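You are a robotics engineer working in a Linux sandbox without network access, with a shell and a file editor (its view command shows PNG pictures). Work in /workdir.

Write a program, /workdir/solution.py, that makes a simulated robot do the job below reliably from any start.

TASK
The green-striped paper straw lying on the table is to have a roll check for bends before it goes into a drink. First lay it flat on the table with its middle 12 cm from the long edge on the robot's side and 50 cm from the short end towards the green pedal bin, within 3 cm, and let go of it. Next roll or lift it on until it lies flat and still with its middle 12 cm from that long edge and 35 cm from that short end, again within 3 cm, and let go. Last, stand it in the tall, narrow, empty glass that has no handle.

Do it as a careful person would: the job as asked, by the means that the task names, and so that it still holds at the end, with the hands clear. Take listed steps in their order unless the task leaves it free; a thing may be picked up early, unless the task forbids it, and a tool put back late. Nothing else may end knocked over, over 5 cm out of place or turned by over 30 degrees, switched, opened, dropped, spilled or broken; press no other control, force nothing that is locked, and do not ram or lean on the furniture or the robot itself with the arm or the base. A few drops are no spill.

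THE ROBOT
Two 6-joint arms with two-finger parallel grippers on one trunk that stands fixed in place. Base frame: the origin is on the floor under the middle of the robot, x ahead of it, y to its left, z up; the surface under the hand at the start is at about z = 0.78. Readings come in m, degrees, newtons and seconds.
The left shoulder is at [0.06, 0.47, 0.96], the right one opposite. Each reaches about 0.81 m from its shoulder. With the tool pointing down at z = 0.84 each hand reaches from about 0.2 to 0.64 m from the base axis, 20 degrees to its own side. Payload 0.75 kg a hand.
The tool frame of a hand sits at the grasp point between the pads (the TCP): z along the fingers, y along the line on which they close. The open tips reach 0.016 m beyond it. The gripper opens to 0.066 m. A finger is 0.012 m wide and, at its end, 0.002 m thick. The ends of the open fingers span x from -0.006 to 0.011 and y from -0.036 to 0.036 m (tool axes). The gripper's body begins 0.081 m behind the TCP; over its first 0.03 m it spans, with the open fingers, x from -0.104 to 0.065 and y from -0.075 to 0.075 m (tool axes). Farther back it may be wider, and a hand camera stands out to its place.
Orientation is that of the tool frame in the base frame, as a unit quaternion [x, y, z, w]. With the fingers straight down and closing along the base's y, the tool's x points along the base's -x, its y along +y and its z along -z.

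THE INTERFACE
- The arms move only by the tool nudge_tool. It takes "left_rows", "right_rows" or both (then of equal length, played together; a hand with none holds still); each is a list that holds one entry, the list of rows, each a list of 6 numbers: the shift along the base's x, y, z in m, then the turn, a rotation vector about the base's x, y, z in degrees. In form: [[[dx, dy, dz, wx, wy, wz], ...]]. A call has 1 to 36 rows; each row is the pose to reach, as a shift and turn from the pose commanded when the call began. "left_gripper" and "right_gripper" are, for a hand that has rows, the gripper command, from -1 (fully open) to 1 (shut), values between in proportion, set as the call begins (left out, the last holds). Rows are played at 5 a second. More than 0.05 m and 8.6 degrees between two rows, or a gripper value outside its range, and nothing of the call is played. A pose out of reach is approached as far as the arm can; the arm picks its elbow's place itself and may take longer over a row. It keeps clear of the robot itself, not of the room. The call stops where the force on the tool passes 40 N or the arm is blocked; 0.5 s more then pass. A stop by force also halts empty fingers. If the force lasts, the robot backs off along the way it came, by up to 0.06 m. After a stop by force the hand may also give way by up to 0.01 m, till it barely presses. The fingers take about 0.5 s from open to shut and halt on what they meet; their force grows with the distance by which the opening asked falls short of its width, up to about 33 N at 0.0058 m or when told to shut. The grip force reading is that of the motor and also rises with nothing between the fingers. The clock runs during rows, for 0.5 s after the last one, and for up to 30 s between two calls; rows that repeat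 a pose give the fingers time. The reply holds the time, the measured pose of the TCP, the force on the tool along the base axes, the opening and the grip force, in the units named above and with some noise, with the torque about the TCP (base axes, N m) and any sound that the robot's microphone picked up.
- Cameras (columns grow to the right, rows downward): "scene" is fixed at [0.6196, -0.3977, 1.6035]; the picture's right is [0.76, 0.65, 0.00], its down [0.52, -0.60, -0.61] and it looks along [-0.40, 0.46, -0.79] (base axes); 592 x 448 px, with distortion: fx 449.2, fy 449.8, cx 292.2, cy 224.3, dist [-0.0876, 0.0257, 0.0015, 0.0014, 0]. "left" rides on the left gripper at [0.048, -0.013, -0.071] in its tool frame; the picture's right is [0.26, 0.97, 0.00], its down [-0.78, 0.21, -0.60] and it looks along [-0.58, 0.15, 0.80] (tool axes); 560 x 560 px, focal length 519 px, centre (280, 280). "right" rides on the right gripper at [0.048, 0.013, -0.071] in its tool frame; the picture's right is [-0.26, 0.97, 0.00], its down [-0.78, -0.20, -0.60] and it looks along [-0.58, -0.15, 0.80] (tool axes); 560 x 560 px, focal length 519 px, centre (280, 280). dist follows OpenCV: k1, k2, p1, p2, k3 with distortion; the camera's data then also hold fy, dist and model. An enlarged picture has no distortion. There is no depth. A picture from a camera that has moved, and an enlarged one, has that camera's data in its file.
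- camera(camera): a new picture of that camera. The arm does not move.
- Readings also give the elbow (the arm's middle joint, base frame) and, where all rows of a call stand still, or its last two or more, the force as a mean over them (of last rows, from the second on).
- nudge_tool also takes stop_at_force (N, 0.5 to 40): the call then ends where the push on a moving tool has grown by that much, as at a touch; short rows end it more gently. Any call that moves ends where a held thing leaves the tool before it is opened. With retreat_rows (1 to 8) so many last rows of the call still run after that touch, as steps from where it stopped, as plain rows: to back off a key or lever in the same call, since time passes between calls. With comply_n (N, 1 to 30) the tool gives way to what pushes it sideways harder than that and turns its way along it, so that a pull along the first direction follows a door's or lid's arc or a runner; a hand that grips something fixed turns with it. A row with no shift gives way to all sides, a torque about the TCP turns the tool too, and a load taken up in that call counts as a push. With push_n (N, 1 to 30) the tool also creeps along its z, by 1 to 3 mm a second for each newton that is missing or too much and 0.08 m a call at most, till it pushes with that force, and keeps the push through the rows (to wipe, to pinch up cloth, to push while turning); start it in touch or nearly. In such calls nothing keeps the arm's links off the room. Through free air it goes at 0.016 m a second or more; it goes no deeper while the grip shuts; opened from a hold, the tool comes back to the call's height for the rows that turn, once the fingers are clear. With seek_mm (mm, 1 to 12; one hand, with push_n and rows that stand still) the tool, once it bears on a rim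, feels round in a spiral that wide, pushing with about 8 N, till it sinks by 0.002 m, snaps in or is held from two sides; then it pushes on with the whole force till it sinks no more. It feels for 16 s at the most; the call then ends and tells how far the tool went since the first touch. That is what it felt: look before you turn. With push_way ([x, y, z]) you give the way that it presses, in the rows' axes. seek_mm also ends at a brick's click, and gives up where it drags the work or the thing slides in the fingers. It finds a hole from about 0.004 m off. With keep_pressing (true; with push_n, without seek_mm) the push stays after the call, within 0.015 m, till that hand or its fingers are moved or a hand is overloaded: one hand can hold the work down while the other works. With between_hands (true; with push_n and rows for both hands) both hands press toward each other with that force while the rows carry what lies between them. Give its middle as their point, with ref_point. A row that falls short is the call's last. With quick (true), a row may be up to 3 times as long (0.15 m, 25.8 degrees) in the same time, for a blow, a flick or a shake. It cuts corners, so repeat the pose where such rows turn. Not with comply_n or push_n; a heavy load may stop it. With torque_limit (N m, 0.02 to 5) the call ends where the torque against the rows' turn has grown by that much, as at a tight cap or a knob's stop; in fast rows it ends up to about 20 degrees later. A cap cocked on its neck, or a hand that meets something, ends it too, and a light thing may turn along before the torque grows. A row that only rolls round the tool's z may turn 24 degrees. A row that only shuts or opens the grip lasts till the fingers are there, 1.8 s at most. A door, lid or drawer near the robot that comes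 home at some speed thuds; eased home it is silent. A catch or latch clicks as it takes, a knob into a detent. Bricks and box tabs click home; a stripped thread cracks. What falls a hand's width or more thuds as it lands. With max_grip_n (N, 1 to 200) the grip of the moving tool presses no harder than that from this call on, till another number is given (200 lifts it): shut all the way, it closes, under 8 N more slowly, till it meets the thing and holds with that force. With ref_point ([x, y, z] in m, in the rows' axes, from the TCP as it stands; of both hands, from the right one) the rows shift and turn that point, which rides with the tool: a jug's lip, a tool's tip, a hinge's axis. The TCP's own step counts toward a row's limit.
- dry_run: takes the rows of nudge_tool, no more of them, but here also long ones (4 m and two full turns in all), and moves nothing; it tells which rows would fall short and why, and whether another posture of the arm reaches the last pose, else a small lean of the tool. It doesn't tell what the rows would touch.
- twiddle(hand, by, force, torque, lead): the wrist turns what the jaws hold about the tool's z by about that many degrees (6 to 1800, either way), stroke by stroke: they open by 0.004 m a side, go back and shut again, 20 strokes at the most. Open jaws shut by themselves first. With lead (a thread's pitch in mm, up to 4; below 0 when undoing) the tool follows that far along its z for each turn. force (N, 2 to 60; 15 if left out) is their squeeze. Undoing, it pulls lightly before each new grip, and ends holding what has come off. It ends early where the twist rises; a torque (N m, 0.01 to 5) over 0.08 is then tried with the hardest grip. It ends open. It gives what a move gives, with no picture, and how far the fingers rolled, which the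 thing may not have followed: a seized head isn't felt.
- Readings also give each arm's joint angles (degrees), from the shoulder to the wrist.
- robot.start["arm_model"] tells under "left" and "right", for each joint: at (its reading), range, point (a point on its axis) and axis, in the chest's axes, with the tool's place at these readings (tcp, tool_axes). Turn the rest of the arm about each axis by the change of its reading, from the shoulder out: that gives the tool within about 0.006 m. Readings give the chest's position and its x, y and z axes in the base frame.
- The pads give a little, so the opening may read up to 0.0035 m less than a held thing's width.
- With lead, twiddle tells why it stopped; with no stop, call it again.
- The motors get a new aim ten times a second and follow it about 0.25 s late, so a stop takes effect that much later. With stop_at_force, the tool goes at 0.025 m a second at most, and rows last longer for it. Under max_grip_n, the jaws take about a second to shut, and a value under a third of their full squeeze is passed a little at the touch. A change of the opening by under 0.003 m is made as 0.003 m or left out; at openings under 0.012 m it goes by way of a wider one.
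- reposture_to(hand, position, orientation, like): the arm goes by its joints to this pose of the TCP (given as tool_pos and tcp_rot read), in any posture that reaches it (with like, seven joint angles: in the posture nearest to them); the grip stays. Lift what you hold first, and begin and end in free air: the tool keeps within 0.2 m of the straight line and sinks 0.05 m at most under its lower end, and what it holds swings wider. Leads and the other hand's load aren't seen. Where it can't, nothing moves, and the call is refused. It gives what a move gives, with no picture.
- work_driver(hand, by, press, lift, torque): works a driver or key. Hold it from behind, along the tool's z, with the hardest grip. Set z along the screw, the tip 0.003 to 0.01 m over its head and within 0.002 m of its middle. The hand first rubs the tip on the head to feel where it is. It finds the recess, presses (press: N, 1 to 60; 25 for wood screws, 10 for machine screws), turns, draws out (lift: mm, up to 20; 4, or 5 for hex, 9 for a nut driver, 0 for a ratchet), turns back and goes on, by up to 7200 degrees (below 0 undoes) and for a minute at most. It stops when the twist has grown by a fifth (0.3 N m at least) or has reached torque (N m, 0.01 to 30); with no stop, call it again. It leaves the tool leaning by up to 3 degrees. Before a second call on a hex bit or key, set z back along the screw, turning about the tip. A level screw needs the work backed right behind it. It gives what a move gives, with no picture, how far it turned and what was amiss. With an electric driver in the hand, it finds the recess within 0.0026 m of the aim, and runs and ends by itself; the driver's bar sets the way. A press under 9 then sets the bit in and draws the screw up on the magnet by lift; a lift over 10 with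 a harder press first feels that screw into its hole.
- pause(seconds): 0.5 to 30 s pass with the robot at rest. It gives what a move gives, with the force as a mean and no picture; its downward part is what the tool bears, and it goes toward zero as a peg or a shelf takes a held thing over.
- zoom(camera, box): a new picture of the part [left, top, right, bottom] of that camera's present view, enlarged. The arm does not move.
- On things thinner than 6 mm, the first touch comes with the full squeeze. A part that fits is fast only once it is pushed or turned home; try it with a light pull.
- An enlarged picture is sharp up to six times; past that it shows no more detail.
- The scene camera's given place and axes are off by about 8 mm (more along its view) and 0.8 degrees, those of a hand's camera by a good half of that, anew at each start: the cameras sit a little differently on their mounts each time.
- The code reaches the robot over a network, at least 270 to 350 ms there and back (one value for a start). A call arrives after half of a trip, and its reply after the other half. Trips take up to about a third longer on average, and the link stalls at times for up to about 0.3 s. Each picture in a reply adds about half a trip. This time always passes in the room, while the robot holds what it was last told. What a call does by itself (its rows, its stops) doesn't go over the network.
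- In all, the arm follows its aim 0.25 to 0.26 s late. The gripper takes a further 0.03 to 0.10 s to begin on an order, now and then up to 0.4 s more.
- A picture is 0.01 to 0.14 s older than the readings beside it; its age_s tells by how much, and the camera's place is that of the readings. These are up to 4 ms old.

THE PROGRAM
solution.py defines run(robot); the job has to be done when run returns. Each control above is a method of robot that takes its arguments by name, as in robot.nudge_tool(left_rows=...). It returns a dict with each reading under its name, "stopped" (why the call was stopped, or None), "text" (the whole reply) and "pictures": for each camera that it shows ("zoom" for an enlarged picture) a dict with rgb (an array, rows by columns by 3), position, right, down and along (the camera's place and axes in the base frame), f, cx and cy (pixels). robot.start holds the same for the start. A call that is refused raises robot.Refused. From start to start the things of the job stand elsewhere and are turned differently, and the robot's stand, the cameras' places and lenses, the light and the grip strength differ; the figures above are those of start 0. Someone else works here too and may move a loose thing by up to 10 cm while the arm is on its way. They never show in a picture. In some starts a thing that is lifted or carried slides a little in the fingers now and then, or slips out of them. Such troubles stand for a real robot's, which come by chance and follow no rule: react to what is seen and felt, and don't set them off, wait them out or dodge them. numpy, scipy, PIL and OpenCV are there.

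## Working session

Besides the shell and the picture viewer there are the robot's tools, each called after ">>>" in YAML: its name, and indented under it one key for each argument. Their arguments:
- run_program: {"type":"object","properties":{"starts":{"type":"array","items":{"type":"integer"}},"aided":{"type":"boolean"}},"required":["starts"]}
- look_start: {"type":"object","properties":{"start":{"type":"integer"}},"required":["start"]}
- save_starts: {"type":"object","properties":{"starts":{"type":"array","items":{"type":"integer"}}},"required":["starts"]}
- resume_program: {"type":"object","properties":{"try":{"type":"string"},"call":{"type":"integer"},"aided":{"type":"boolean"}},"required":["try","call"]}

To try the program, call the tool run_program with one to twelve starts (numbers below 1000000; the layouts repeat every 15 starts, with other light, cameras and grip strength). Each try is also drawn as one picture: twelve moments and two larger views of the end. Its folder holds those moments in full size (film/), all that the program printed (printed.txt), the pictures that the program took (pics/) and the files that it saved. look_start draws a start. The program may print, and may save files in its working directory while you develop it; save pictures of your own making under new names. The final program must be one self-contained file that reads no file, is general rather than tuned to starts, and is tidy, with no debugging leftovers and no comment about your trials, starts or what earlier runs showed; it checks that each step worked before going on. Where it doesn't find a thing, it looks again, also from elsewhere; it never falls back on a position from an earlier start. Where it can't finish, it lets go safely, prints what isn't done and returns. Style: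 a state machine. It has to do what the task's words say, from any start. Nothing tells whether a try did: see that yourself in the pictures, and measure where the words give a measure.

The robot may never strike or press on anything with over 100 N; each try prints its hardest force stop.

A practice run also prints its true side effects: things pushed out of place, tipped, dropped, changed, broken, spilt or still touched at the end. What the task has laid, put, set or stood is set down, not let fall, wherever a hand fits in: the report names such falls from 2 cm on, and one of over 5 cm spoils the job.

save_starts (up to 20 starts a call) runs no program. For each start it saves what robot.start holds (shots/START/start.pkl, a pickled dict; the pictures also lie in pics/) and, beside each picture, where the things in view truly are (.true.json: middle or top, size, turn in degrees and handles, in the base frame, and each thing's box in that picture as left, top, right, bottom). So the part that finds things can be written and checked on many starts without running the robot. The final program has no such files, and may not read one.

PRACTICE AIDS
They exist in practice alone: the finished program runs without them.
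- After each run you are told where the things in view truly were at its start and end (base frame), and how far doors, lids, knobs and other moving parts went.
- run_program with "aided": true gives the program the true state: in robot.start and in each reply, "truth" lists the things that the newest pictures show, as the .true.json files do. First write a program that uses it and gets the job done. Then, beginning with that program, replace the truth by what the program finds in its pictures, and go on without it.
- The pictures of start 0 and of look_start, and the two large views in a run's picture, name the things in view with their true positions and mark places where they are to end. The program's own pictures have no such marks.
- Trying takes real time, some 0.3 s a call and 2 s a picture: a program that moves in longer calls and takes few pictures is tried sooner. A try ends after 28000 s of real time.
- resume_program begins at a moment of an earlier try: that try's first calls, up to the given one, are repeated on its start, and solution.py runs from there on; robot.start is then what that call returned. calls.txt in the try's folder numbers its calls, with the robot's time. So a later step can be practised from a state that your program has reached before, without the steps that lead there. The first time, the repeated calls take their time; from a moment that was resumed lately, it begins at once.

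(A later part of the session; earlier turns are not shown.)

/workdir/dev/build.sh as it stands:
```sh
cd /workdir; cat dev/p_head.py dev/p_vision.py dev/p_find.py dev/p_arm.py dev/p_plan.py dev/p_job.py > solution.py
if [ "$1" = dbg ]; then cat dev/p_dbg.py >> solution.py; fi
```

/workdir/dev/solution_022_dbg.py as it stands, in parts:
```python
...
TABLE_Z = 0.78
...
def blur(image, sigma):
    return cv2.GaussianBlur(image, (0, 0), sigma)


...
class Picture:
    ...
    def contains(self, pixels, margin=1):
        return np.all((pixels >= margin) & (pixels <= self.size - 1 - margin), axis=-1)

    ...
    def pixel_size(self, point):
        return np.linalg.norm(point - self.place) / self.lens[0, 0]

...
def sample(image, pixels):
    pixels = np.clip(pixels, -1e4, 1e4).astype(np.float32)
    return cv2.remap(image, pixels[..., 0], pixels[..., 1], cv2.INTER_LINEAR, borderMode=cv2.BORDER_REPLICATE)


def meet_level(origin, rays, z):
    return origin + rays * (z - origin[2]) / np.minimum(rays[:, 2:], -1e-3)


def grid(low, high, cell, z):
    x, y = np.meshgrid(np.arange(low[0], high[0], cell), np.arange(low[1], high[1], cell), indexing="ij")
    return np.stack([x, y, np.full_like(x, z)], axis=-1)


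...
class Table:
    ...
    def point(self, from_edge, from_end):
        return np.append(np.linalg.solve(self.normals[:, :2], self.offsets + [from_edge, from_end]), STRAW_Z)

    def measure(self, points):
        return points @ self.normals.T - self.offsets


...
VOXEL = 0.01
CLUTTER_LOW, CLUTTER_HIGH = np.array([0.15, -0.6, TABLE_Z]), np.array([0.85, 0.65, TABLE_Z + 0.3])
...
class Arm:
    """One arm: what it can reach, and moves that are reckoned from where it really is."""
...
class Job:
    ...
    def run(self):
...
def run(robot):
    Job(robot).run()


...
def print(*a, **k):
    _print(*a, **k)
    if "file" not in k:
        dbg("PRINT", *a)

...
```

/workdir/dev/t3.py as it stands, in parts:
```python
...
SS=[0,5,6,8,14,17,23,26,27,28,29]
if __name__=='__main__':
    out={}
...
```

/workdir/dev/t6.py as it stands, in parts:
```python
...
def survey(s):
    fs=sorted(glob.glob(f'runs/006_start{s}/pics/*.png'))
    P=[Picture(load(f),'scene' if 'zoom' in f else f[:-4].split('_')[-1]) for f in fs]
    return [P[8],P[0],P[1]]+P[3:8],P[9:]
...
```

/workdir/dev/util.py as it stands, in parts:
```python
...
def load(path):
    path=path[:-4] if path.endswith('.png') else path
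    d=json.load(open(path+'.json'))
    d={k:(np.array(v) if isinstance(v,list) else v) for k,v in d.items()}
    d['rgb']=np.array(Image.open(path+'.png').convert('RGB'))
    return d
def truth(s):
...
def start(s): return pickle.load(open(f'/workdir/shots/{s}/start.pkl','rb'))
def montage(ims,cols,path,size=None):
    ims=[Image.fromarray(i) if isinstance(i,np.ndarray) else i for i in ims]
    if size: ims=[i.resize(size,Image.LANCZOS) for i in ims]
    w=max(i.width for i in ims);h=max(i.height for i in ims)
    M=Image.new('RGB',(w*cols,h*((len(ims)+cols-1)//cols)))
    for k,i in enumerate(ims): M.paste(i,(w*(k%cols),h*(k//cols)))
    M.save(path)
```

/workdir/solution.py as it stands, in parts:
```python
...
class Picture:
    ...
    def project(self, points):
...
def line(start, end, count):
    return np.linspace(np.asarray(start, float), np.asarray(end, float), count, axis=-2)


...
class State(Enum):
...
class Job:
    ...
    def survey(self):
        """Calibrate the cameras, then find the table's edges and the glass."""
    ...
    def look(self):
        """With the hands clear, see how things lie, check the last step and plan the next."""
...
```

View /workdir/runs/022_start10/film.png

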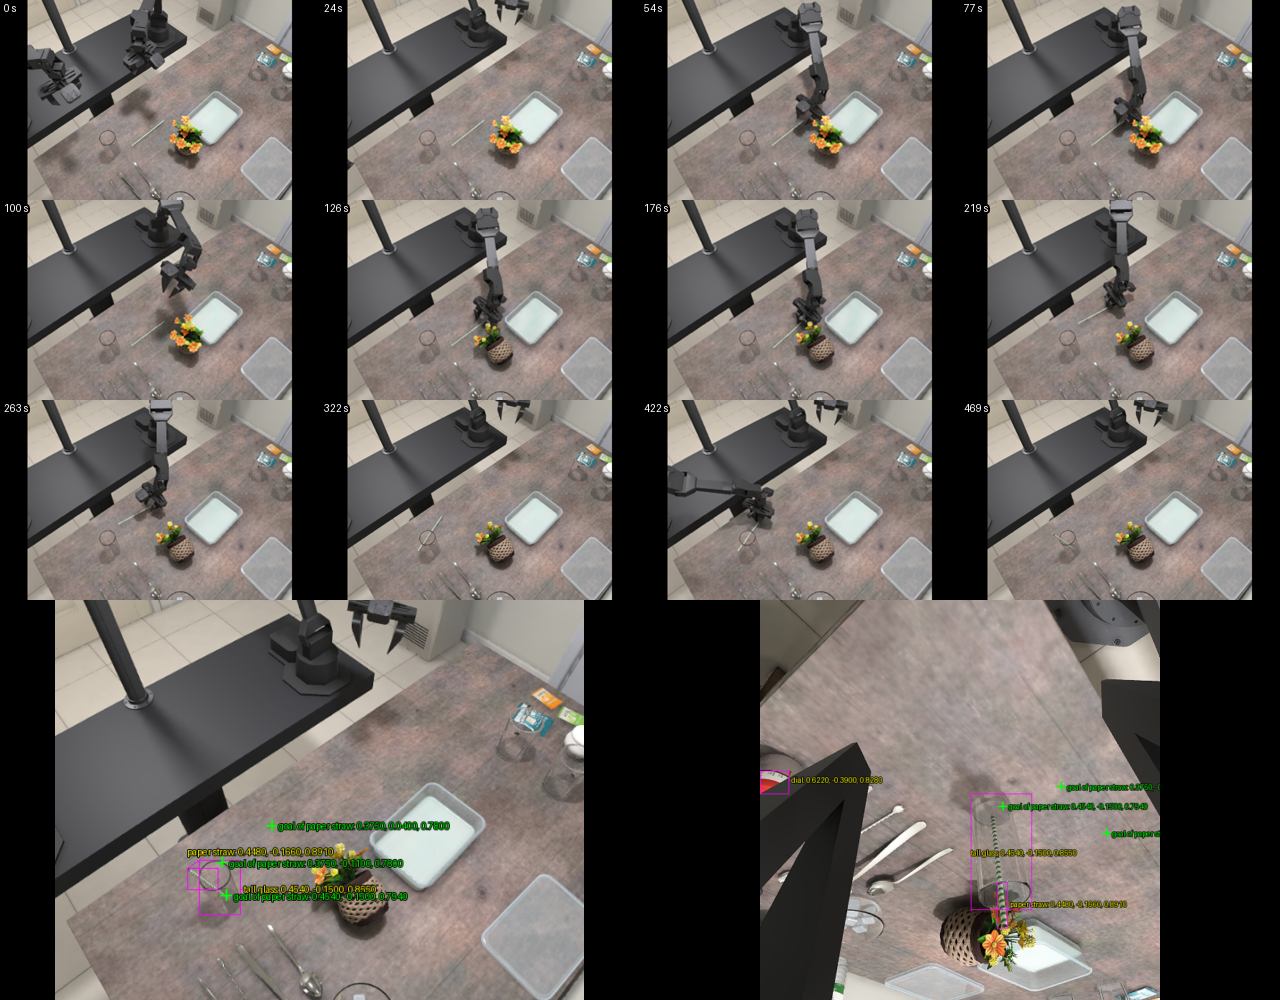

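```bash
cd /workdir && cat dev/util.py; grep -n "def clutter_distance" -B12 -A40 dev/p_find.py; python3 - <<'EOF'
import json,glob
seen=set()
for f in sorted(glob.glob('/workdir/shots/10/pics/*.true.json'))+sorted(glob.glob('/workdir/shots/3/pics/*.true.json')):
    d=json.load(open(f)); d=d if isinstance(d,list) else d.get('things',d)
    for t in d:
        if t['name'] not in seen:
            seen.add(t['name']); print(t['name'],t.get('centre'),t.get('size'),t.get('foot_top_z'))
EOF
for s in 10 14; do grep -- "-- plan" runs/022_start$s/dbg.txt | cut -c1-200; done
```

```text
import json, pickle, glob, os, numpy as np, cv2
from PIL import Image
def load(path):
    path=path[:-4] if path.endswith('.png') else path
    d=json.load(open(path+'.json'))
    d={k:(np.array(v) if isinstance(v,list) else v) for k,v in d.items()}
    d['rgb']=np.array(Image.open(path+'.png').convert('RGB'))
    return d
def truth(s):
    T={}
    for k in range(s%15,200,15):
        for c in ['scene','left','right']:
            f=f'/workdir/shots/{k}/pics/000_{c}.true.json'
            if os.path.exists(f):
                for t in json.load(open(f))['things']:
                    if t['name']=='tall glass' and 'centre' not in t: t=dict(t,centre=[*t['top'][:2],0.855])
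                    T.setdefault(t['name'],t)
    tb=T['table front strip']['top']
    T['edge']=(tb[0]-0.12,tb[1]-0.76)
    return T
def start(s): return pickle.load(open(f'/workdir/shots/{s}/start.pkl','rb'))
def montage(ims,cols,path,size=None):
    ims=[Image.fromarray(i) if isinstance(i,np.ndarray) else i for i in ims]
    if size: ims=[i.resize(size,Image.LANCZOS) for i in ims]
    w=max(i.width for i in ims);h=max(i.height for i in ims)
    M=Image.new('RGB',(w*cols,h*((len(ims)+cols-1)//cols)))
    for k,i in enumerate(ims): M.paste(i,(w*(k%cols),h*(k//cols)))
    M.save(path)
224-        order = np.argsort(~best.whole)
225-        start, towards = best.picture.at_height(best.pixels[order], STRAW_Z)
226-        guess, doubt = np.array([start, start + STRAW_LENGTH * unit(towards - start)]), 0.1
227-    return fit_straw(sightings, guess, [doubt, doubt, 0.0005])
228-
229-
230-# ---------------------------------------------------------------- other things on the table
231-
232-VOXEL = 0.01
233-CLUTTER_LOW, CLUTTER_HIGH = np.array([0.15, -0.6, TABLE_Z]), np.array([0.85, 0.65, TABLE_Z + 0.3])
234-
235-
236:def clutter_distance(pictures, table):
237-    """For each voxel, how far it is from things that stand on the table.
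238-
239-    A voxel may be filled if some picture shows a colour there that isn't the table's, and none
240-    looks through it at the table. Dark parts, such as the arms, tell nothing either way.
241-    """
242-    voxels = np.stack([grid(CLUTTER_LOW, CLUTTER_HIGH, VOXEL, z)
243-                       for z in np.arange(CLUTTER_LOW[2], CLUTTER_HIGH[2], VOXEL)], axis=2)
244-    flat = voxels.reshape(len(voxels), -1, 3)
245-    strip = np.array([[table.point(u, v) for u in np.arange(0.02, 0.26, 0.02)] for v in np.arange(0.05, 0.9, 0.02)])
246-    filled, empty = np.zeros((2, *flat.shape[:2]), bool)
247-    for picture in pictures:
248-        colour = np.log(blur(picture.rgb, 1.0) + 8)
249-        on_strip = picture.project(strip)
250-        plain = sample(colour, on_strip)[picture.contains(on_strip)]
251-        if len(plain) < 20:
252-            continue
253-        colour -= np.median(plain[plain.mean(axis=1) >= np.median(plain.mean(axis=1))], axis=0)
254-        light, tint = colour.mean(axis=2), np.ptp(colour, axis=2)
255-        disc = np.ones((int(0.011 / picture.pixel_size(strip.mean(axis=(0, 1)))) | 1,) * 2)
256-        foreign = cv2.morphologyEx(((tint > 0.35) | (light > 0.35)).astype(np.uint8), cv2.MORPH_OPEN, disc)
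257-        foreign = cv2.dilate(foreign, disc).astype(np.float32)
258-        pixels = picture.project(flat)
259-        below = meet_level(picture.place, (flat - picture.place).reshape(-1, 3), TABLE_Z).reshape(flat.shape)
260-        tells = picture.contains(pixels) & (table.measure(below).min(axis=-1) > 0.015)
261-        marked = sample(foreign, pixels) > 0
262-        filled |= tells & marked
263-        empty |= tells & ~marked & (sample(light, pixels) > -0.8)
264-    heights = voxels[..., 2] - TABLE_Z
265-    things = (filled & ~empty).reshape(heights.shape) & (heights > 0.025) & (heights < 0.185)
266-    things = np.logical_or.accumulate(things[..., ::-1], axis=2)[..., ::-1]
267-    return distance_transform_edt(~things) * VOXEL if things.any() else np.ones(things.shape)
268-
269-
paper straw [0.492, 0.026, 0.783] [0.197, 0.006, 0.006] [0.78, 0.786]
table front strip None [1.12, 0.24] None
tall glass [0.454, -0.15, 0.855] [0.064, 0.062, 0.15] [0.78, 0.93]
artificial flower bunch [0.644, 0.107, 0.877] [0.133, 0.173, 0.15] [0.802, 0.952]
woven flower basket [0.657, 0.115, 0.826] [0.111, 0.111, 0.093] [0.78, 0.873]
clear plastic tub [0.65, 0.3, 0.812] [0.251, 0.178, 0.064] [0.78, 0.844]
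coconut jelly [0.649, 0.3, 0.79] None None
teaspoon [0.619, -0.24, 0.787] [0.14, 0.029, 0.014] [0.78, 0.794]
spoon [0.649, -0.07, 0.789] [0.189, 0.039, 0.018] [0.78, 0.798]
dial [0.619, -0.34, 0.828] None None
kitchen timer [0.619, -0.34, 0.797] [0.062, 0.062, 0.034] [0.78, 0.814]
serving spoon [0.679, -0.135, 0.791] [0.268, 0.057, 0.021] [0.78, 0.802]
bar spoon [0.689, -0.195, 0.784] [0.29, 0.024, 0.007] [0.78, 0.787]
[ 23   44.4] -- plan left off 0.072 pick [  0.4902   0.1009   0.7955 269.5134  30.    ] end [  0.3909   0.12     0.8255 255.      30.    ] target [0.3711 0.0463 0.783 ] rim [ 0.4513 -0.149   0.9281] m
[ 79  112.4] -- plan left off -0.072 pick [  0.4941   0.104    0.7943  87.9758 -20.    ] end [  0.3915   0.1224   0.8244  75.     -20.    ] target [0.3711 0.0463 0.783 ] rim [ 0.4513 -0.1497  0.9281] 
[184  243.9] -- plan left off 0.072 pick [  0.3859   0.1154   0.796  261.1473  20.    ] end [  0.3506  -0.0321   0.8261 285.      20.    ] target [ 0.3698 -0.1037  0.783 ] rim [ 0.4528 -0.1497  0.93  
[257  325.9] -- plan right off -0.072 pick [  0.3445  -0.0401   0.796  110.9684   0.    ] end [  0.4561  -0.1622   1.148  105.      90.    ] target None rim [ 0.4528 -0.1497  0.93  ] marks [0.3711 0.0
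[305  383.1] -- plan right off -0.072 pick [  0.3437  -0.0382   0.7953 110.9412 -10.    ] end [  0.456   -0.1616   1.1502 105.      80.    ] target None rim [ 0.4528 -0.1497  0.93  ] marks [0.3711 0.0
[ 20   30.5] -- plan left off 0.03 pick [ 0.4825  0.1014  0.796  90.4143  0.    ] end [ 0.3427  0.0342  0.826  15.      0.    ] target [0.3693 0.0413 0.783 ] rim [ 0.364  -0.1985  0.9292] marks [0.369
[114  170.2] -- plan left off -0.03 pick [ 0.4835  0.1495  0.796  88.6014  0.    ] end [ 0.3974  0.0576  0.826  30.      0.    ] target [0.3693 0.0413 0.783 ] rim [ 0.3649 -0.1984  0.929 ] marks [0.36
[194  276.6] -- plan right off 0.072 pick [ 0.3056  0.0055  0.7961 28.324  20.    ] end [  0.3182  -0.0563   0.8261 -45.      20.    ] target [ 0.3706 -0.1087  0.783 ] rim [ 0.3647 -0.1983  0.929 ] ma
[260  356.7] -- plan right off -0.072 pick [  0.3188  -0.0533   0.7954 132.8225 -10.    ] end [  0.3707  -0.2089   1.1502 120.      80.    ] target None rim [ 0.3645 -0.1982  0.929 ] marks [0.3693 0.0
```

```bash
cd /workdir && cat dev/p_vision.py | sed -n 1,140p; cat > dev/x_dump.py <<'EOF'


import pickle as _pickle
def _exp(robot):
    job = Job(robot)
    while job.survey() is State.SURVEY:
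        pass
    keep = {}
    global clutter_distance
    inner = clutter_distance
    def outer(pictures, table):
        keep["pictures"] = pictures
        return inner(pictures, table)
    clutter_distance = outer
    job.look()
    flat = lambda p: {k: v for k, v in vars(p).items()}
    _pickle.dump(dict(look=[flat(p) for p in keep["pictures"]], survey=[flat(p) for p in job.survey_pictures],
                      table=vars(job.table), rim=job.rim, straw=vars(job.straw)), open("dump.pkl", "wb"))
_run = _exp
EOF
sh dev/build.sh dbg; cat dev/x_dump.py >> solution.py
```

```text
# ---------------------------------------------------------------- pictures

class Picture:
    """A picture with its camera. `place` and `axes` start as read and may be corrected later."""

    def __init__(self, data, camera):
        self.camera = camera
        self.rgb = np.asarray(data["rgb"], np.float32)
        self.size = np.array(self.rgb.shape[1::-1])
        self.read_place = self.place = np.array(data["position"], float)
        axes = np.array([data["right"], data["down"], data["along"]], float).T
        self.read_axes = self.axes = Rotation.from_matrix(axes).as_matrix()
        self.lens = np.array([[data["f"], 0, data["cx"]], [0, data.get("fy", data["f"]), data["cy"]], [0, 0, 1]])
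        self.dist = np.array(data.get("dist", np.zeros(5)), float)

    def project(self, points):
        local = (np.asarray(points, float) - self.place) @ self.axes
        x, y = np.moveaxis(local[..., :2] / np.maximum(local[..., 2:], 1e-4), -1, 0)
        k1, k2, p1, p2, k3 = self.dist
        r = np.minimum(x * x + y * y, 2)
        radial = 1 + r * (k1 + r * (k2 + r * k3))
        bent = np.stack([x * radial + 2 * p1 * x * y + p2 * (r + 2 * x * x),
                         y * radial + 2 * p2 * x * y + p1 * (r + 2 * y * y)], axis=-1)
        return bent * np.diag(self.lens)[:2] + self.lens[:2, 2]

    def contains(self, pixels, margin=1):
        return np.all((pixels >= margin) & (pixels <= self.size - 1 - margin), axis=-1)

    def rays(self, pixels):
        flat = cv2.undistortPoints(np.asarray(pixels, float).reshape(-1, 1, 2), self.lens, self.dist)[:, 0]
        return unit(np.column_stack([flat, np.ones(len(flat))]) @ self.axes.T)

    def at_height(self, pixels, z):
        return meet_level(self.place, self.rays(pixels), z)

    def pixel_size(self, point):
        return np.linalg.norm(point - self.place) / self.lens[0, 0]

    def from_above(self, image, cells, cell):
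        """`image` (this picture's size) resampled on a level grid, and where the grid is in view."""
        pixels = self.project(cells)
        seen = self.contains(pixels)
        middle = cells[seen].mean(axis=0) if seen.any() else cells[0, 0]
        return sample(blur(image, max(0.3, 0.5 * cell / self.pixel_size(middle))), pixels), seen


def sample(image, pixels):
    pixels = np.clip(pixels, -1e4, 1e4).astype(np.float32)
    return cv2.remap(image, pixels[..., 0], pixels[..., 1], cv2.INTER_LINEAR, borderMode=cv2.BORDER_REPLICATE)


def meet_level(origin, rays, z):
    return origin + rays * (z - origin[2]) / np.minimum(rays[:, 2:], -1e-3)


def grid(low, high, cell, z):
    x, y = np.meshgrid(np.arange(low[0], high[0], cell), np.arange(low[1], high[1], cell), indexing="ij")
    return np.stack([x, y, np.full_like(x, z)], axis=-1)


def nearest_to_rays(origins, rays, guess, doubt):
    """The point where the rays meet, drawn weakly to a guess that is good to `doubt` metres."""
    weight = np.eye(3) / np.square(doubt)
    total = weight @ guess
    for origin, ray in zip(origins, rays):
        across = (np.eye(3) - np.outer(ray, ray)) / 0.002 ** 2
        weight, total = weight + across, total + across @ origin
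    return np.linalg.solve(weight, total)


# ---------------------------------------------------------------- camera calibration on the table's grain

CELL = 0.0015
TABLE_CELLS = grid((0.12, -0.65), (0.75, 0.55), CELL, TABLE_Z)


def grain(picture):
    """The table's fine texture seen from above, free of lighting; zero where it isn't seen."""
    light, seen = picture.from_above(np.log(picture.rgb.mean(axis=2) + 8), TABLE_CELLS, CELL)
    detail = blur(light, 1.0) - blur(light, 3.5)
    detail /= np.sqrt(blur(detail * detail, 5) + 0.004 ** 2)
    return detail * (seen & (light > np.log(45)))


def match_grain(first, second, reach, half=20):
    """Pairs of table points that show the same texture in two grain maps."""
    padded, pairs = np.pad(second, reach), []
    for i, j in itertools.product(range(half, first.shape[0] - half, half), range(half, first.shape[1] - half, half)):
        window = np.s_[i - half:i + half, j - half:j + half]
        if np.mean(first[window] != 0) < 0.9 or np.mean(second[window] != 0) < 0.7:
            continue
        fit = cv2.matchTemplate(padded[i - half:i + half + 2 * reach, j - half:j + half + 2 * reach],
                                first[window], cv2.TM_CCORR_NORMED)
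        _, best, _, (col, row) = cv2.minMaxLoc(fit)
        if best < 0.3 or not (0 < row < 2 * reach and 0 < col < 2 * reach):
            continue
        sides = np.array([fit[row - 1:row + 2:2, col], fit[row, col - 1:col + 2:2]])
        fine = 0.5 * (sides[:, 0] - sides[:, 1]) / np.minimum(sides.sum(axis=1) - 2 * best, -1e-6)
        fit[max(row - 4, 0):row + 5, max(col - 4, 0):col + 5] = 0
        if fit.max() < 0.85 * best:
            pairs.append([[i, j], np.array([i + row, j + col]) - reach + fine])
    if len(pairs) < 6:
        return None
    pairs = np.array(pairs, np.float32).transpose(1, 0, 2).copy()
    agree = cv2.estimateAffine2D(*pairs, ransacReprojThreshold=1.5 + reach / 15)[1].ravel() > 0
    if agree.sum() < 6:
        return None
    return TABLE_CELLS[0, 0] + CELL * np.pad(pairs[:, agree], ((0, 0), (0, 0), (0, 1)))


def corrected(picture, error, mount):
    """The camera's place and axes for six errors, each in units of its usual size, and a mount's offset."""
    scene = picture.camera == "scene"
    turn = Rotation.from_rotvec(error[3:] * (0.6 if scene else 2.5), degrees=True).as_matrix()
    axes = turn @ picture.read_axes
    if scene:
        return picture.read_place + axes @ (error[:3] * [0.005, 0.005, 0.01]), axes
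    tcp = picture.read_place + picture.read_axes[:, 2] * CAMERA_TO_TCP + error[:3] * 0.003
    return tcp - axes[:, 2] * CAMERA_TO_TCP + axes @ mount * 0.003, axes


def calibrate(pictures, known=None):
    """Correct the cameras so that they agree on the grain, among themselves and with a known grain map.

    Returns the pictures that could be tied in.
    """
    errors, ties = np.zeros(6 * len(pictures) + 6), []

    def on_table(cameras, k, points):
        return points if k is None else meet_level(cameras[k][0], points @ cameras[k][1].T, TABLE_Z)

    def cameras_for(errors):
        *own, mounts = errors.reshape(-1, 6)
        return [corrected(p, error, mounts[:3] if p.camera == "left" else mounts[3:]) for p, error in zip(pictures, own)]

    def misfit(errors):
        cameras = cameras_for(errors)
        gaps = np.concatenate([(on_table(cameras, *a) - on_table(cameras, *b))[:, :2].ravel() for a, b in ties]) / 0.001
        return np.concatenate([errors, gaps / (1 + gaps ** 2) ** 0.25])
```

>>> run_program:
  starts: [10,14,25,29]
  aided: true

```text
start 10: the program ran to its end; ended at 43 s after 23 calls; force stops 0; side effects: none; picture: runs/023_start10/film.png
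truly, at the start (base frame, m): paper straw middle [0.492, 0.026, 0.783], turned -90.0 degrees; table front strip top [0.375, 0.3, 0.78], turned -90.0 degrees; tall glass middle [0.454, -0.15, 0.855], turned -110.0 degrees; artificial flower bunch middle [0.644, 0.107, 0.877], turned -90.0 degrees; woven flower basket middle [0.657, 0.115, 0.826], turned -90.0 degrees; clear plastic tub middle [0.65, 0.3, 0.812], turned -88.0 degrees; coconut jelly middle [0.649, 0.3, 0.79]
truly, at the end (base frame, m): paper straw middle [0.492, 0.026, 0.783], turned -90.0 degrees; table front strip top [0.375, 0.3, 0.78], turned -90.0 degrees; tall glass top [0.454, -0.15, 0.794], turned -110.0 degrees; tall glass middle [0.454, -0.15, 0.855], turned -110.0 degrees; dial middle [0.622, -0.39, 0.828], turned to 0.0 degrees (shut 0.0, open 355.0); kitchen timer middle [0.622, -0.39, 0.797], turned -90.0 degrees
truly, parts that move: dial turns from 0 (shut) to 355 (open) degrees: 0 at the start, 0 to 0 on the way, 0 at the end

start 14: the program ran to its end; ended at 40 s after 20 calls; force stops 0; side effects: none; picture: runs/023_start14/film.png
truly, at the start (base frame, m): paper straw middle [0.485, 0.132, 0.783], turned -90.0 degrees; table front strip top [0.375, 0.3, 0.78], turned -90.0 degrees; tall glass top [0.364, -0.196, 0.794], turned -120.0 degrees; tall glass middle [0.364, -0.196, 0.855], turned -120.0 degrees; dial middle [0.59, -0.34, 0.828], turned to 0.0 degrees (shut 0.0, open 355.0); kitchen timer middle [0.59, -0.34, 0.797], turned -90.0 degrees; teaspoon middle [0.59, -0.24, 0.787], turned 5.0 degrees; artificial flower bunch middle [0.644, 0.108, 0.877], turned -90.0 degrees; bar spoon middle [0.66, -0.195, 0.784], turned -2.0 degrees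; spoon middle [0.62, -0.07, 0.789], turned -4.0 degrees; serving spoon middle [0.65, -0.135, 0.791], turned 3.0 degrees; woven flower basket middle [0.657, 0.115, 0.826], turned -90.0 degrees; clear plastic tub middle [0.65, 0.3, 0.812], turned -88.0 degrees; coconut jelly middle [0.649, 0.3, 0.79]
truly, at the end (base frame, m): paper straw middle [0.485, 0.132, 0.783], turned -90.0 degrees; table front strip top [0.375, 0.3, 0.78], turned -90.0 degrees; tall glass top [0.364, -0.196, 0.794], turned -120.0 degrees; tall glass middle [0.364, -0.196, 0.855], turned -120.0 degrees; dial middle [0.59, -0.34, 0.828], turned to 0.0 degrees (shut 0.0, open 355.0); kitchen timer middle [0.59, -0.34, 0.797], turned -90.0 degrees
truly, parts that move: dial turns from 0 (shut) to 355 (open) degrees: 0 at the start, 0 to 0 on the way, 0 at the end

start 25: the program ran to its end; ended at 48 s after 23 calls; force stops 0; side effects: none; picture: runs/023_start25/film.png
truly, at the start (base frame, m): paper straw middle [0.492, 0.026, 0.783], turned -90.0 degrees; table front strip top [0.375, 0.3, 0.78], turned -90.0 degrees; tall glass middle [0.454, -0.15, 0.855], turned -110.0 degrees; artificial flower bunch middle [0.644, 0.107, 0.877], turned -90.0 degrees; dial middle [0.622, -0.39, 0.828], turned to 0.0 degrees (shut 0.0, open 355.0); teaspoon middle [0.622, -0.29, 0.787], turned 5.0 degrees
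truly, at the end (base frame, m): paper straw middle [0.492, 0.026, 0.783], turned -90.0 degrees; table front strip top [0.375, 0.3, 0.78], turned -90.0 degrees; tall glass top [0.454, -0.15, 0.794], turned -110.0 degrees; tall glass middle [0.454, -0.15, 0.855], turned -110.0 degrees; dial middle [0.622, -0.39, 0.828], turned to 0.0 degrees (shut 0.0, open 355.0); kitchen timer middle [0.622, -0.39, 0.797], turned -90.0 degrees
truly, parts that move: dial turns from 0 (shut) to 355 (open) degrees: 0 at the start, 0 to 0 on the way, 0 at the end

start 29: the program ran to its end; ended at 41 s after 21 calls; force stops 0; side effects: none; picture: runs/023_start29/film.png
truly, at the start (base frame, m): paper straw middle [0.485, 0.132, 0.783], turned -90.0 degrees; table front strip top [0.375, 0.3, 0.78], turned -90.0 degrees; tall glass top [0.364, -0.196, 0.794], turned -120.0 degrees; tall glass middle [0.364, -0.196, 0.855], turned -120.0 degrees; teaspoon middle [0.59, -0.24, 0.787], turned 5.0 degrees; dial middle [0.59, -0.34, 0.828], turned to 0.0 degrees (shut 0.0, open 355.0); kitchen timer middle [0.59, -0.34, 0.797], turned -90.0 degrees; spoon middle [0.62, -0.07, 0.789], turned -4.0 degrees; artificial flower bunch middle [0.644, 0.107, 0.877], turned -90.0 degrees; bar spoon middle [0.66, -0.195, 0.784], turned -2.0 degrees; serving spoon middle [0.65, -0.135, 0.791], turned 3.0 degrees; woven flower basket middle [0.657, 0.115, 0.826], turned -90.0 degrees; clear plastic tub middle [0.65, 0.3, 0.812], turned -88.0 degrees; ice cube middle [0.772, -0.065, 0.796], turned -145.0 degrees; coconut jelly middle [0.649, 0.3, 0.79]
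truly, at the end (base frame, m): paper straw middle [0.485, 0.132, 0.783], turned -90.0 degrees; table front strip top [0.375, 0.3, 0.78], turned -90.0 degrees; tall glass top [0.364, -0.196, 0.794], turned -120.0 degrees; tall glass middle [0.364, -0.196, 0.855], turned -120.0 degrees; dial middle [0.59, -0.34, 0.828], turned to 0.0 degrees (shut 0.0, open 355.0); kitchen timer middle [0.59, -0.34, 0.797], turned -90.0 degrees
truly, parts that move: dial turns from 0 (shut) to 355 (open) degrees: 0 at the start, 0 to 0 on the way, 0 at the end
```

```bash
cd /workdir && sh dev/build.sh && cat > dev/dumps.py <<'EOF'
import sys,pickle,importlib.util,numpy as np
sys.path.insert(0,'/workdir/dev')
from util import *
spec=importlib.util.spec_from_file_location('S','/workdir/solution.py'); S=importlib.util.module_from_spec(spec); sys.modules['S']=S; spec.loader.exec_module(S)
def mk(cls,d):
    o=object.__new__(cls); o.__dict__.update(d); return o
def dump(path):
    d=pickle.load(open(path+'/dump.pkl','rb'))
    return dict(look=[mk(S.Picture,p) for p in d['look']],survey=[mk(S.Picture,p) for p in d['survey']],table=mk(S.Table,d['table']),rim=d['rim'],straw=mk(S.Straw,d['straw']))
class R:
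    def __init__(s,n): s.start=start(n)
EOF
cat > dev/t8.py <<'EOF'
from dumps import *
ims=[]
for s in map(int,sys.argv[2:]):
    d=dump(f'/workdir/runs/{sys.argv[1]}_start{s}'); T=truth(s)
    c=S.clutter_distance(d['look'],d['table'])
    top=np.where((c==0).any(axis=2),(c==0).sum(axis=2),0)
    im=cv2.applyColorMap((top*13).astype(np.uint8),cv2.COLORMAP_JET)[...,::-1]
    im=np.ascontiguousarray(np.kron(im[25:70,35:105],np.ones((6,6,1),np.uint8)))
    px=lambda x,y:(int(((y+.6)/.01-35+.5)*6),int(((x-.15)/.01-25+.5)*6))
    f=T['artificial flower bunch']['centre']
    cv2.rectangle(im,px(f[0]-.0865,f[1]-.0665),px(f[0]+.0865,f[1]+.0665),(255,255,255))
    e=d['straw'].ends; cv2.line(im,px(*e[0][:2]),px(*e[1][:2]),(0,255,0))
    ims.append(im)
    for p in d['look'][:3]:
        a=p.rgb.astype(np.uint8).copy()
        pts=np.array([[f[0]+i*.0865,f[1]+j*.0665,z] for i in(-1,1) for j in(-1,1) for z in(.802,.952)])
        q=p.project(pts).astype(int)
        for i in range(8):
            for j in range(i):
                if bin(i^j).count('1')==1: cv2.line(a,tuple(map(int,q[i])),tuple(map(int,q[j])),(255,0,255))
        ims.append(cv2.resize(a,(420,420*a.shape[0]//a.shape[1])))
montage(ims,4,'/tmp/m.png')
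EOF
cd dev; python3 t8.py 023 10 14
```

```text
(no output)
```

View /tmp/m.png

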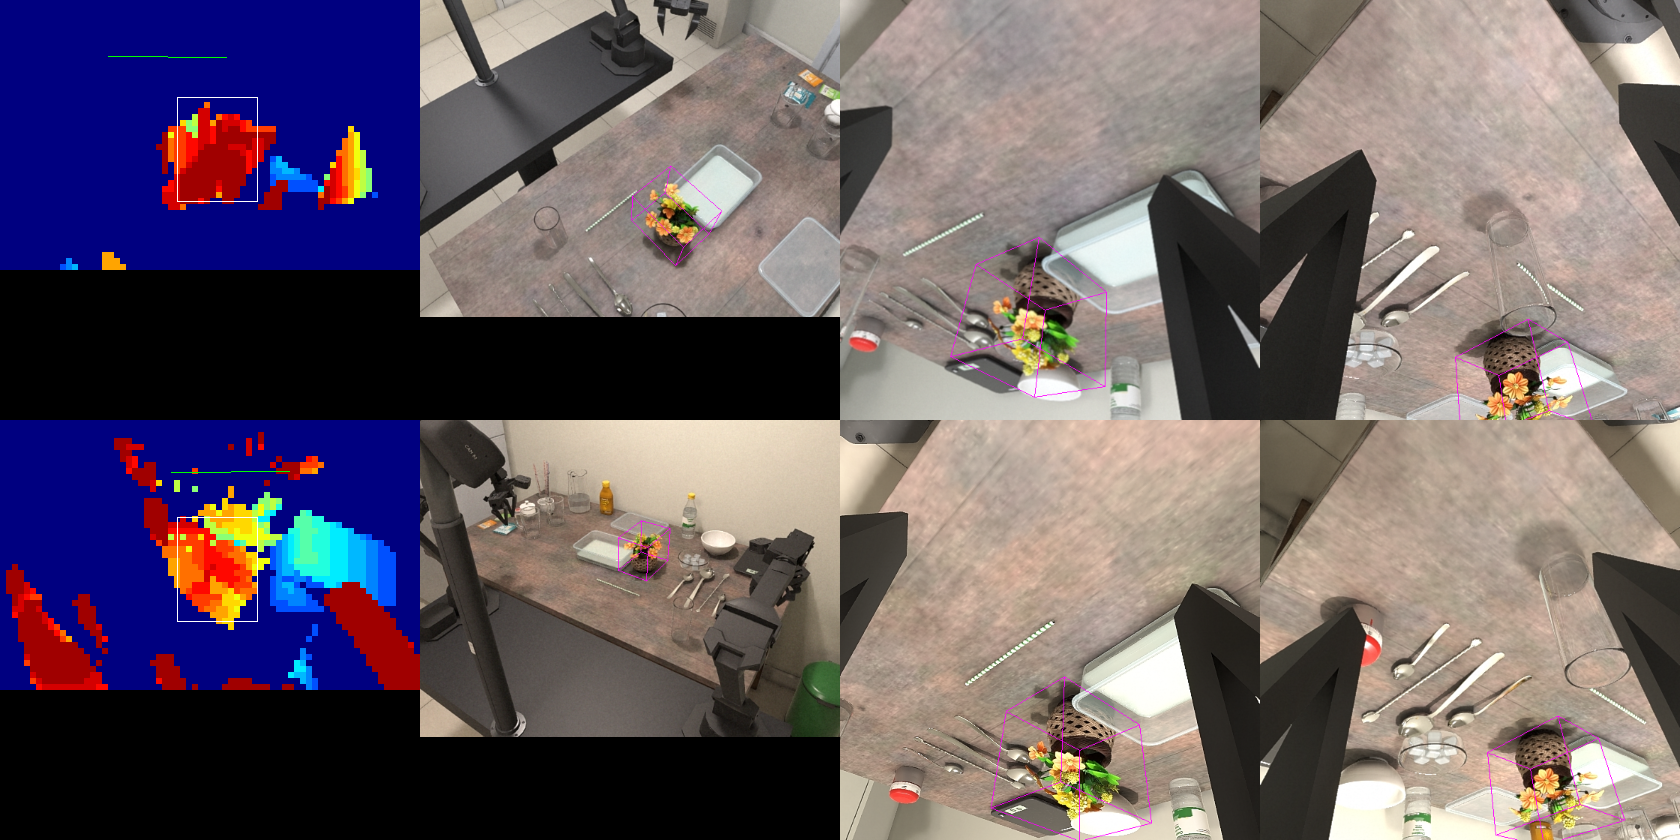

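```bash
cd /workdir && ls runs/022_start14/pics | head -30 | tr '\n' ' '; cat > dev/mkdump.py <<'EOF'
from dumps import *
import glob,os
from multiprocessing import Pool
def one(run):
    s=int(run.split('start')[1])
    files=sorted(f for f in glob.glob(run+'/pics/*.png'))
    class Fake:
        start=dict(start(s%15), pictures={c:load(f'{run}/pics/000_{c}.png') for c in('scene','left','right')})
        queue=[f for f in files if not os.path.basename(f).startswith('000_')]
        def camera(self,camera):
            f=self.queue.pop(0); assert camera in f,(camera,f); return {'pictures':{camera:load(f)}}
        def zoom(self,camera,box):
            f=self.queue.pop(0); assert 'zoom' in f,f; return {'pictures':{'zoom':load(f)}}
    S.Arm.travel=lambda *a,**k:None
    job=S.Job(Fake())
    while job.survey() is S.State.SURVEY: pass
    keep={}; inner=S.clutter_distance
    def outer(p,t): keep['p']=p; return inner(p,t)
    S.clutter_distance=outer
    job.look(); S.clutter_distance=inner
    os.makedirs(f'/workdir/dev/dumps/{s}',exist_ok=True)
    pickle.dump(dict(look=[vars(p) for p in keep['p']],survey=[vars(p) for p in job.survey_pictures],table=vars(job.table),rim=job.rim,straw=vars(job.straw)),open(f'/workdir/dev/dumps/{s}/dump.pkl','wb'))
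    return s
def safe(r):
    try: return one(r)
    except Exception as e: return r,repr(e)
runs={int(r.split('start')[1]):r for n in sys.argv[1:] for r in glob.glob(f'/workdir/runs/{n}_*')}
print(Pool(4).map(safe,list(runs.values())))
EOF
cd dev; nproc; time python3 mkdump.py 017 019 022 023
```

```text
000_left.json 000_left.png 000_right.json 000_right.png 000_scene.json 000_scene.png 005_left.json 005_left.png 008_left.json 008_left.png 012_right.json 012_right.png 014_right.json 014_right.png 017_right.json 017_right.png 020_scene.json 020_scene.png 021_scene.json 021_scene.png 022_left.json 022_left.png 023_right.json 023_right.png 024_zoom.json 024_zoom.png 025_zoom.json 025_zoom.png 029_zoom.json 029_zoom.png 2
[7, 2, 1, 8, 3, 5, 9, 6, 0, 10, 4, 12, 13, 11, 14, 25, 29]
real	1m37.964s
user	3m10.626s
sys	0m3.190s
```

```bash
cd /workdir/dev && cat > t9.py <<'EOF'
from dumps import *
from S import *
import importlib
def marks(picture, table, flat, close=0.04):
    strip = np.array([[table.point(u, v) for u in np.arange(0.02, 0.26, 0.02)] for v in np.arange(0.05, 0.9, 0.02)])
    colour = np.log(blur(picture.rgb, 1.0) + 8)
    on_strip = picture.project(strip)
    inside = picture.contains(on_strip)
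    plain = sample(colour, on_strip)[inside]
    if len(plain) < 20: return None
    colour -= np.median(plain[plain.mean(axis=1) >= np.median(plain.mean(axis=1))], axis=0)
    light, tint = colour.mean(axis=2), np.ptp(colour, axis=2)
    ps = picture.pixel_size(strip[inside].mean(axis=0))
    disc = lambda d: cv2.getStructuringElement(cv2.MORPH_ELLIPSE, (int(d / ps) | 1,) * 2)
    foreign = cv2.morphologyEx(((tint > 0.35) | (light > 0.35)).astype(np.uint8), cv2.MORPH_OPEN, disc(0.011))
    foreign = cv2.morphologyEx(foreign, cv2.MORPH_CLOSE, disc(close))
    foreign = cv2.dilate(foreign, disc(0.011)).astype(np.float32)
    pixels = picture.project(flat)
    below = meet_level(picture.place, (flat - picture.place).reshape(-1, 3), TABLE_Z).reshape(flat.shape)
    seen = picture.contains(pixels)
    tells = seen & (table.measure(below).min(axis=-1) > 0.015)
    marked = sample(foreign, pixels) > 0
    return tells & marked, tells & ~marked & (sample(light, pixels) > -0.8), foreign, light
voxels = np.stack([grid(CLUTTER_LOW, CLUTTER_HIGH, VOXEL, z) for z in np.arange(CLUTTER_LOW[2], CLUTTER_HIGH[2], VOXEL)], axis=2)
flat = voxels.reshape(len(voxels), -1, 3); heights = voxels[..., 2] - TABLE_Z
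def draw(things,T,d,label):
    things=things.reshape(heights.shape) & (heights > 0.025) & (heights < 0.185)
    top=np.where(things,heights,0).max(axis=2)*100
    im=cv2.applyColorMap((top*13).astype(np.uint8),cv2.COLORMAP_JET)[...,::-1]
    im=np.ascontiguousarray(np.kron(im[15:65,30:105],np.ones((3,3,1),np.uint8)))
    px=lambda x,y:(int(((y+.6)/.01-30+.5)*3),int(((x-.15)/.01-15+.5)*3))
    f=T['artificial flower bunch']['centre']
    cv2.rectangle(im,px(f[0]-.0865,f[1]-.0665),px(f[0]+.0865,f[1]+.0665),(255,255,255))
    e=d['straw'].ends; cv2.line(im,px(*e[0][:2]),px(*e[1][:2]),(0,255,0))
    cv2.putText(im,label,(2,12),0,0.4,(255,255,255)); im[:,-1]=0; im[-1]=0
    return im
if __name__=='__main__':
    ims=[]
    for s in [0,1,2,3,4,5,6,7,8,9,10,11,12,13,14,29]:
        d=dump(f'dumps/{s}'); T=truth(s)
        L=[m for m in (marks(p,d['table'],flat) for p in d['look']) if m]
        U=[m for m in (marks(p,d['table'],flat) for p in d['survey']) if m]
        fl=sum(m[0].astype(int) for m in L); el=sum(m[1].astype(int) for m in L)
        fu=sum(m[0].astype(int) for m in U); eu=sum(m[1].astype(int) for m in U)
        ims+= [draw((fl>=1)&(el==0),T,d,f'{s} 1of3'),draw((fl>=2)&(el==0),T,d,'2of3'),draw((fl>=2)&(el+eu==0),T,d,'2of3+survey'),draw((fl+fu>=3)&(el+eu==0),T,d,'3 of all')]
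    montage(ims,8,'/tmp/m.png')
EOF
python3 t9.py
```

```text
(no output)
```

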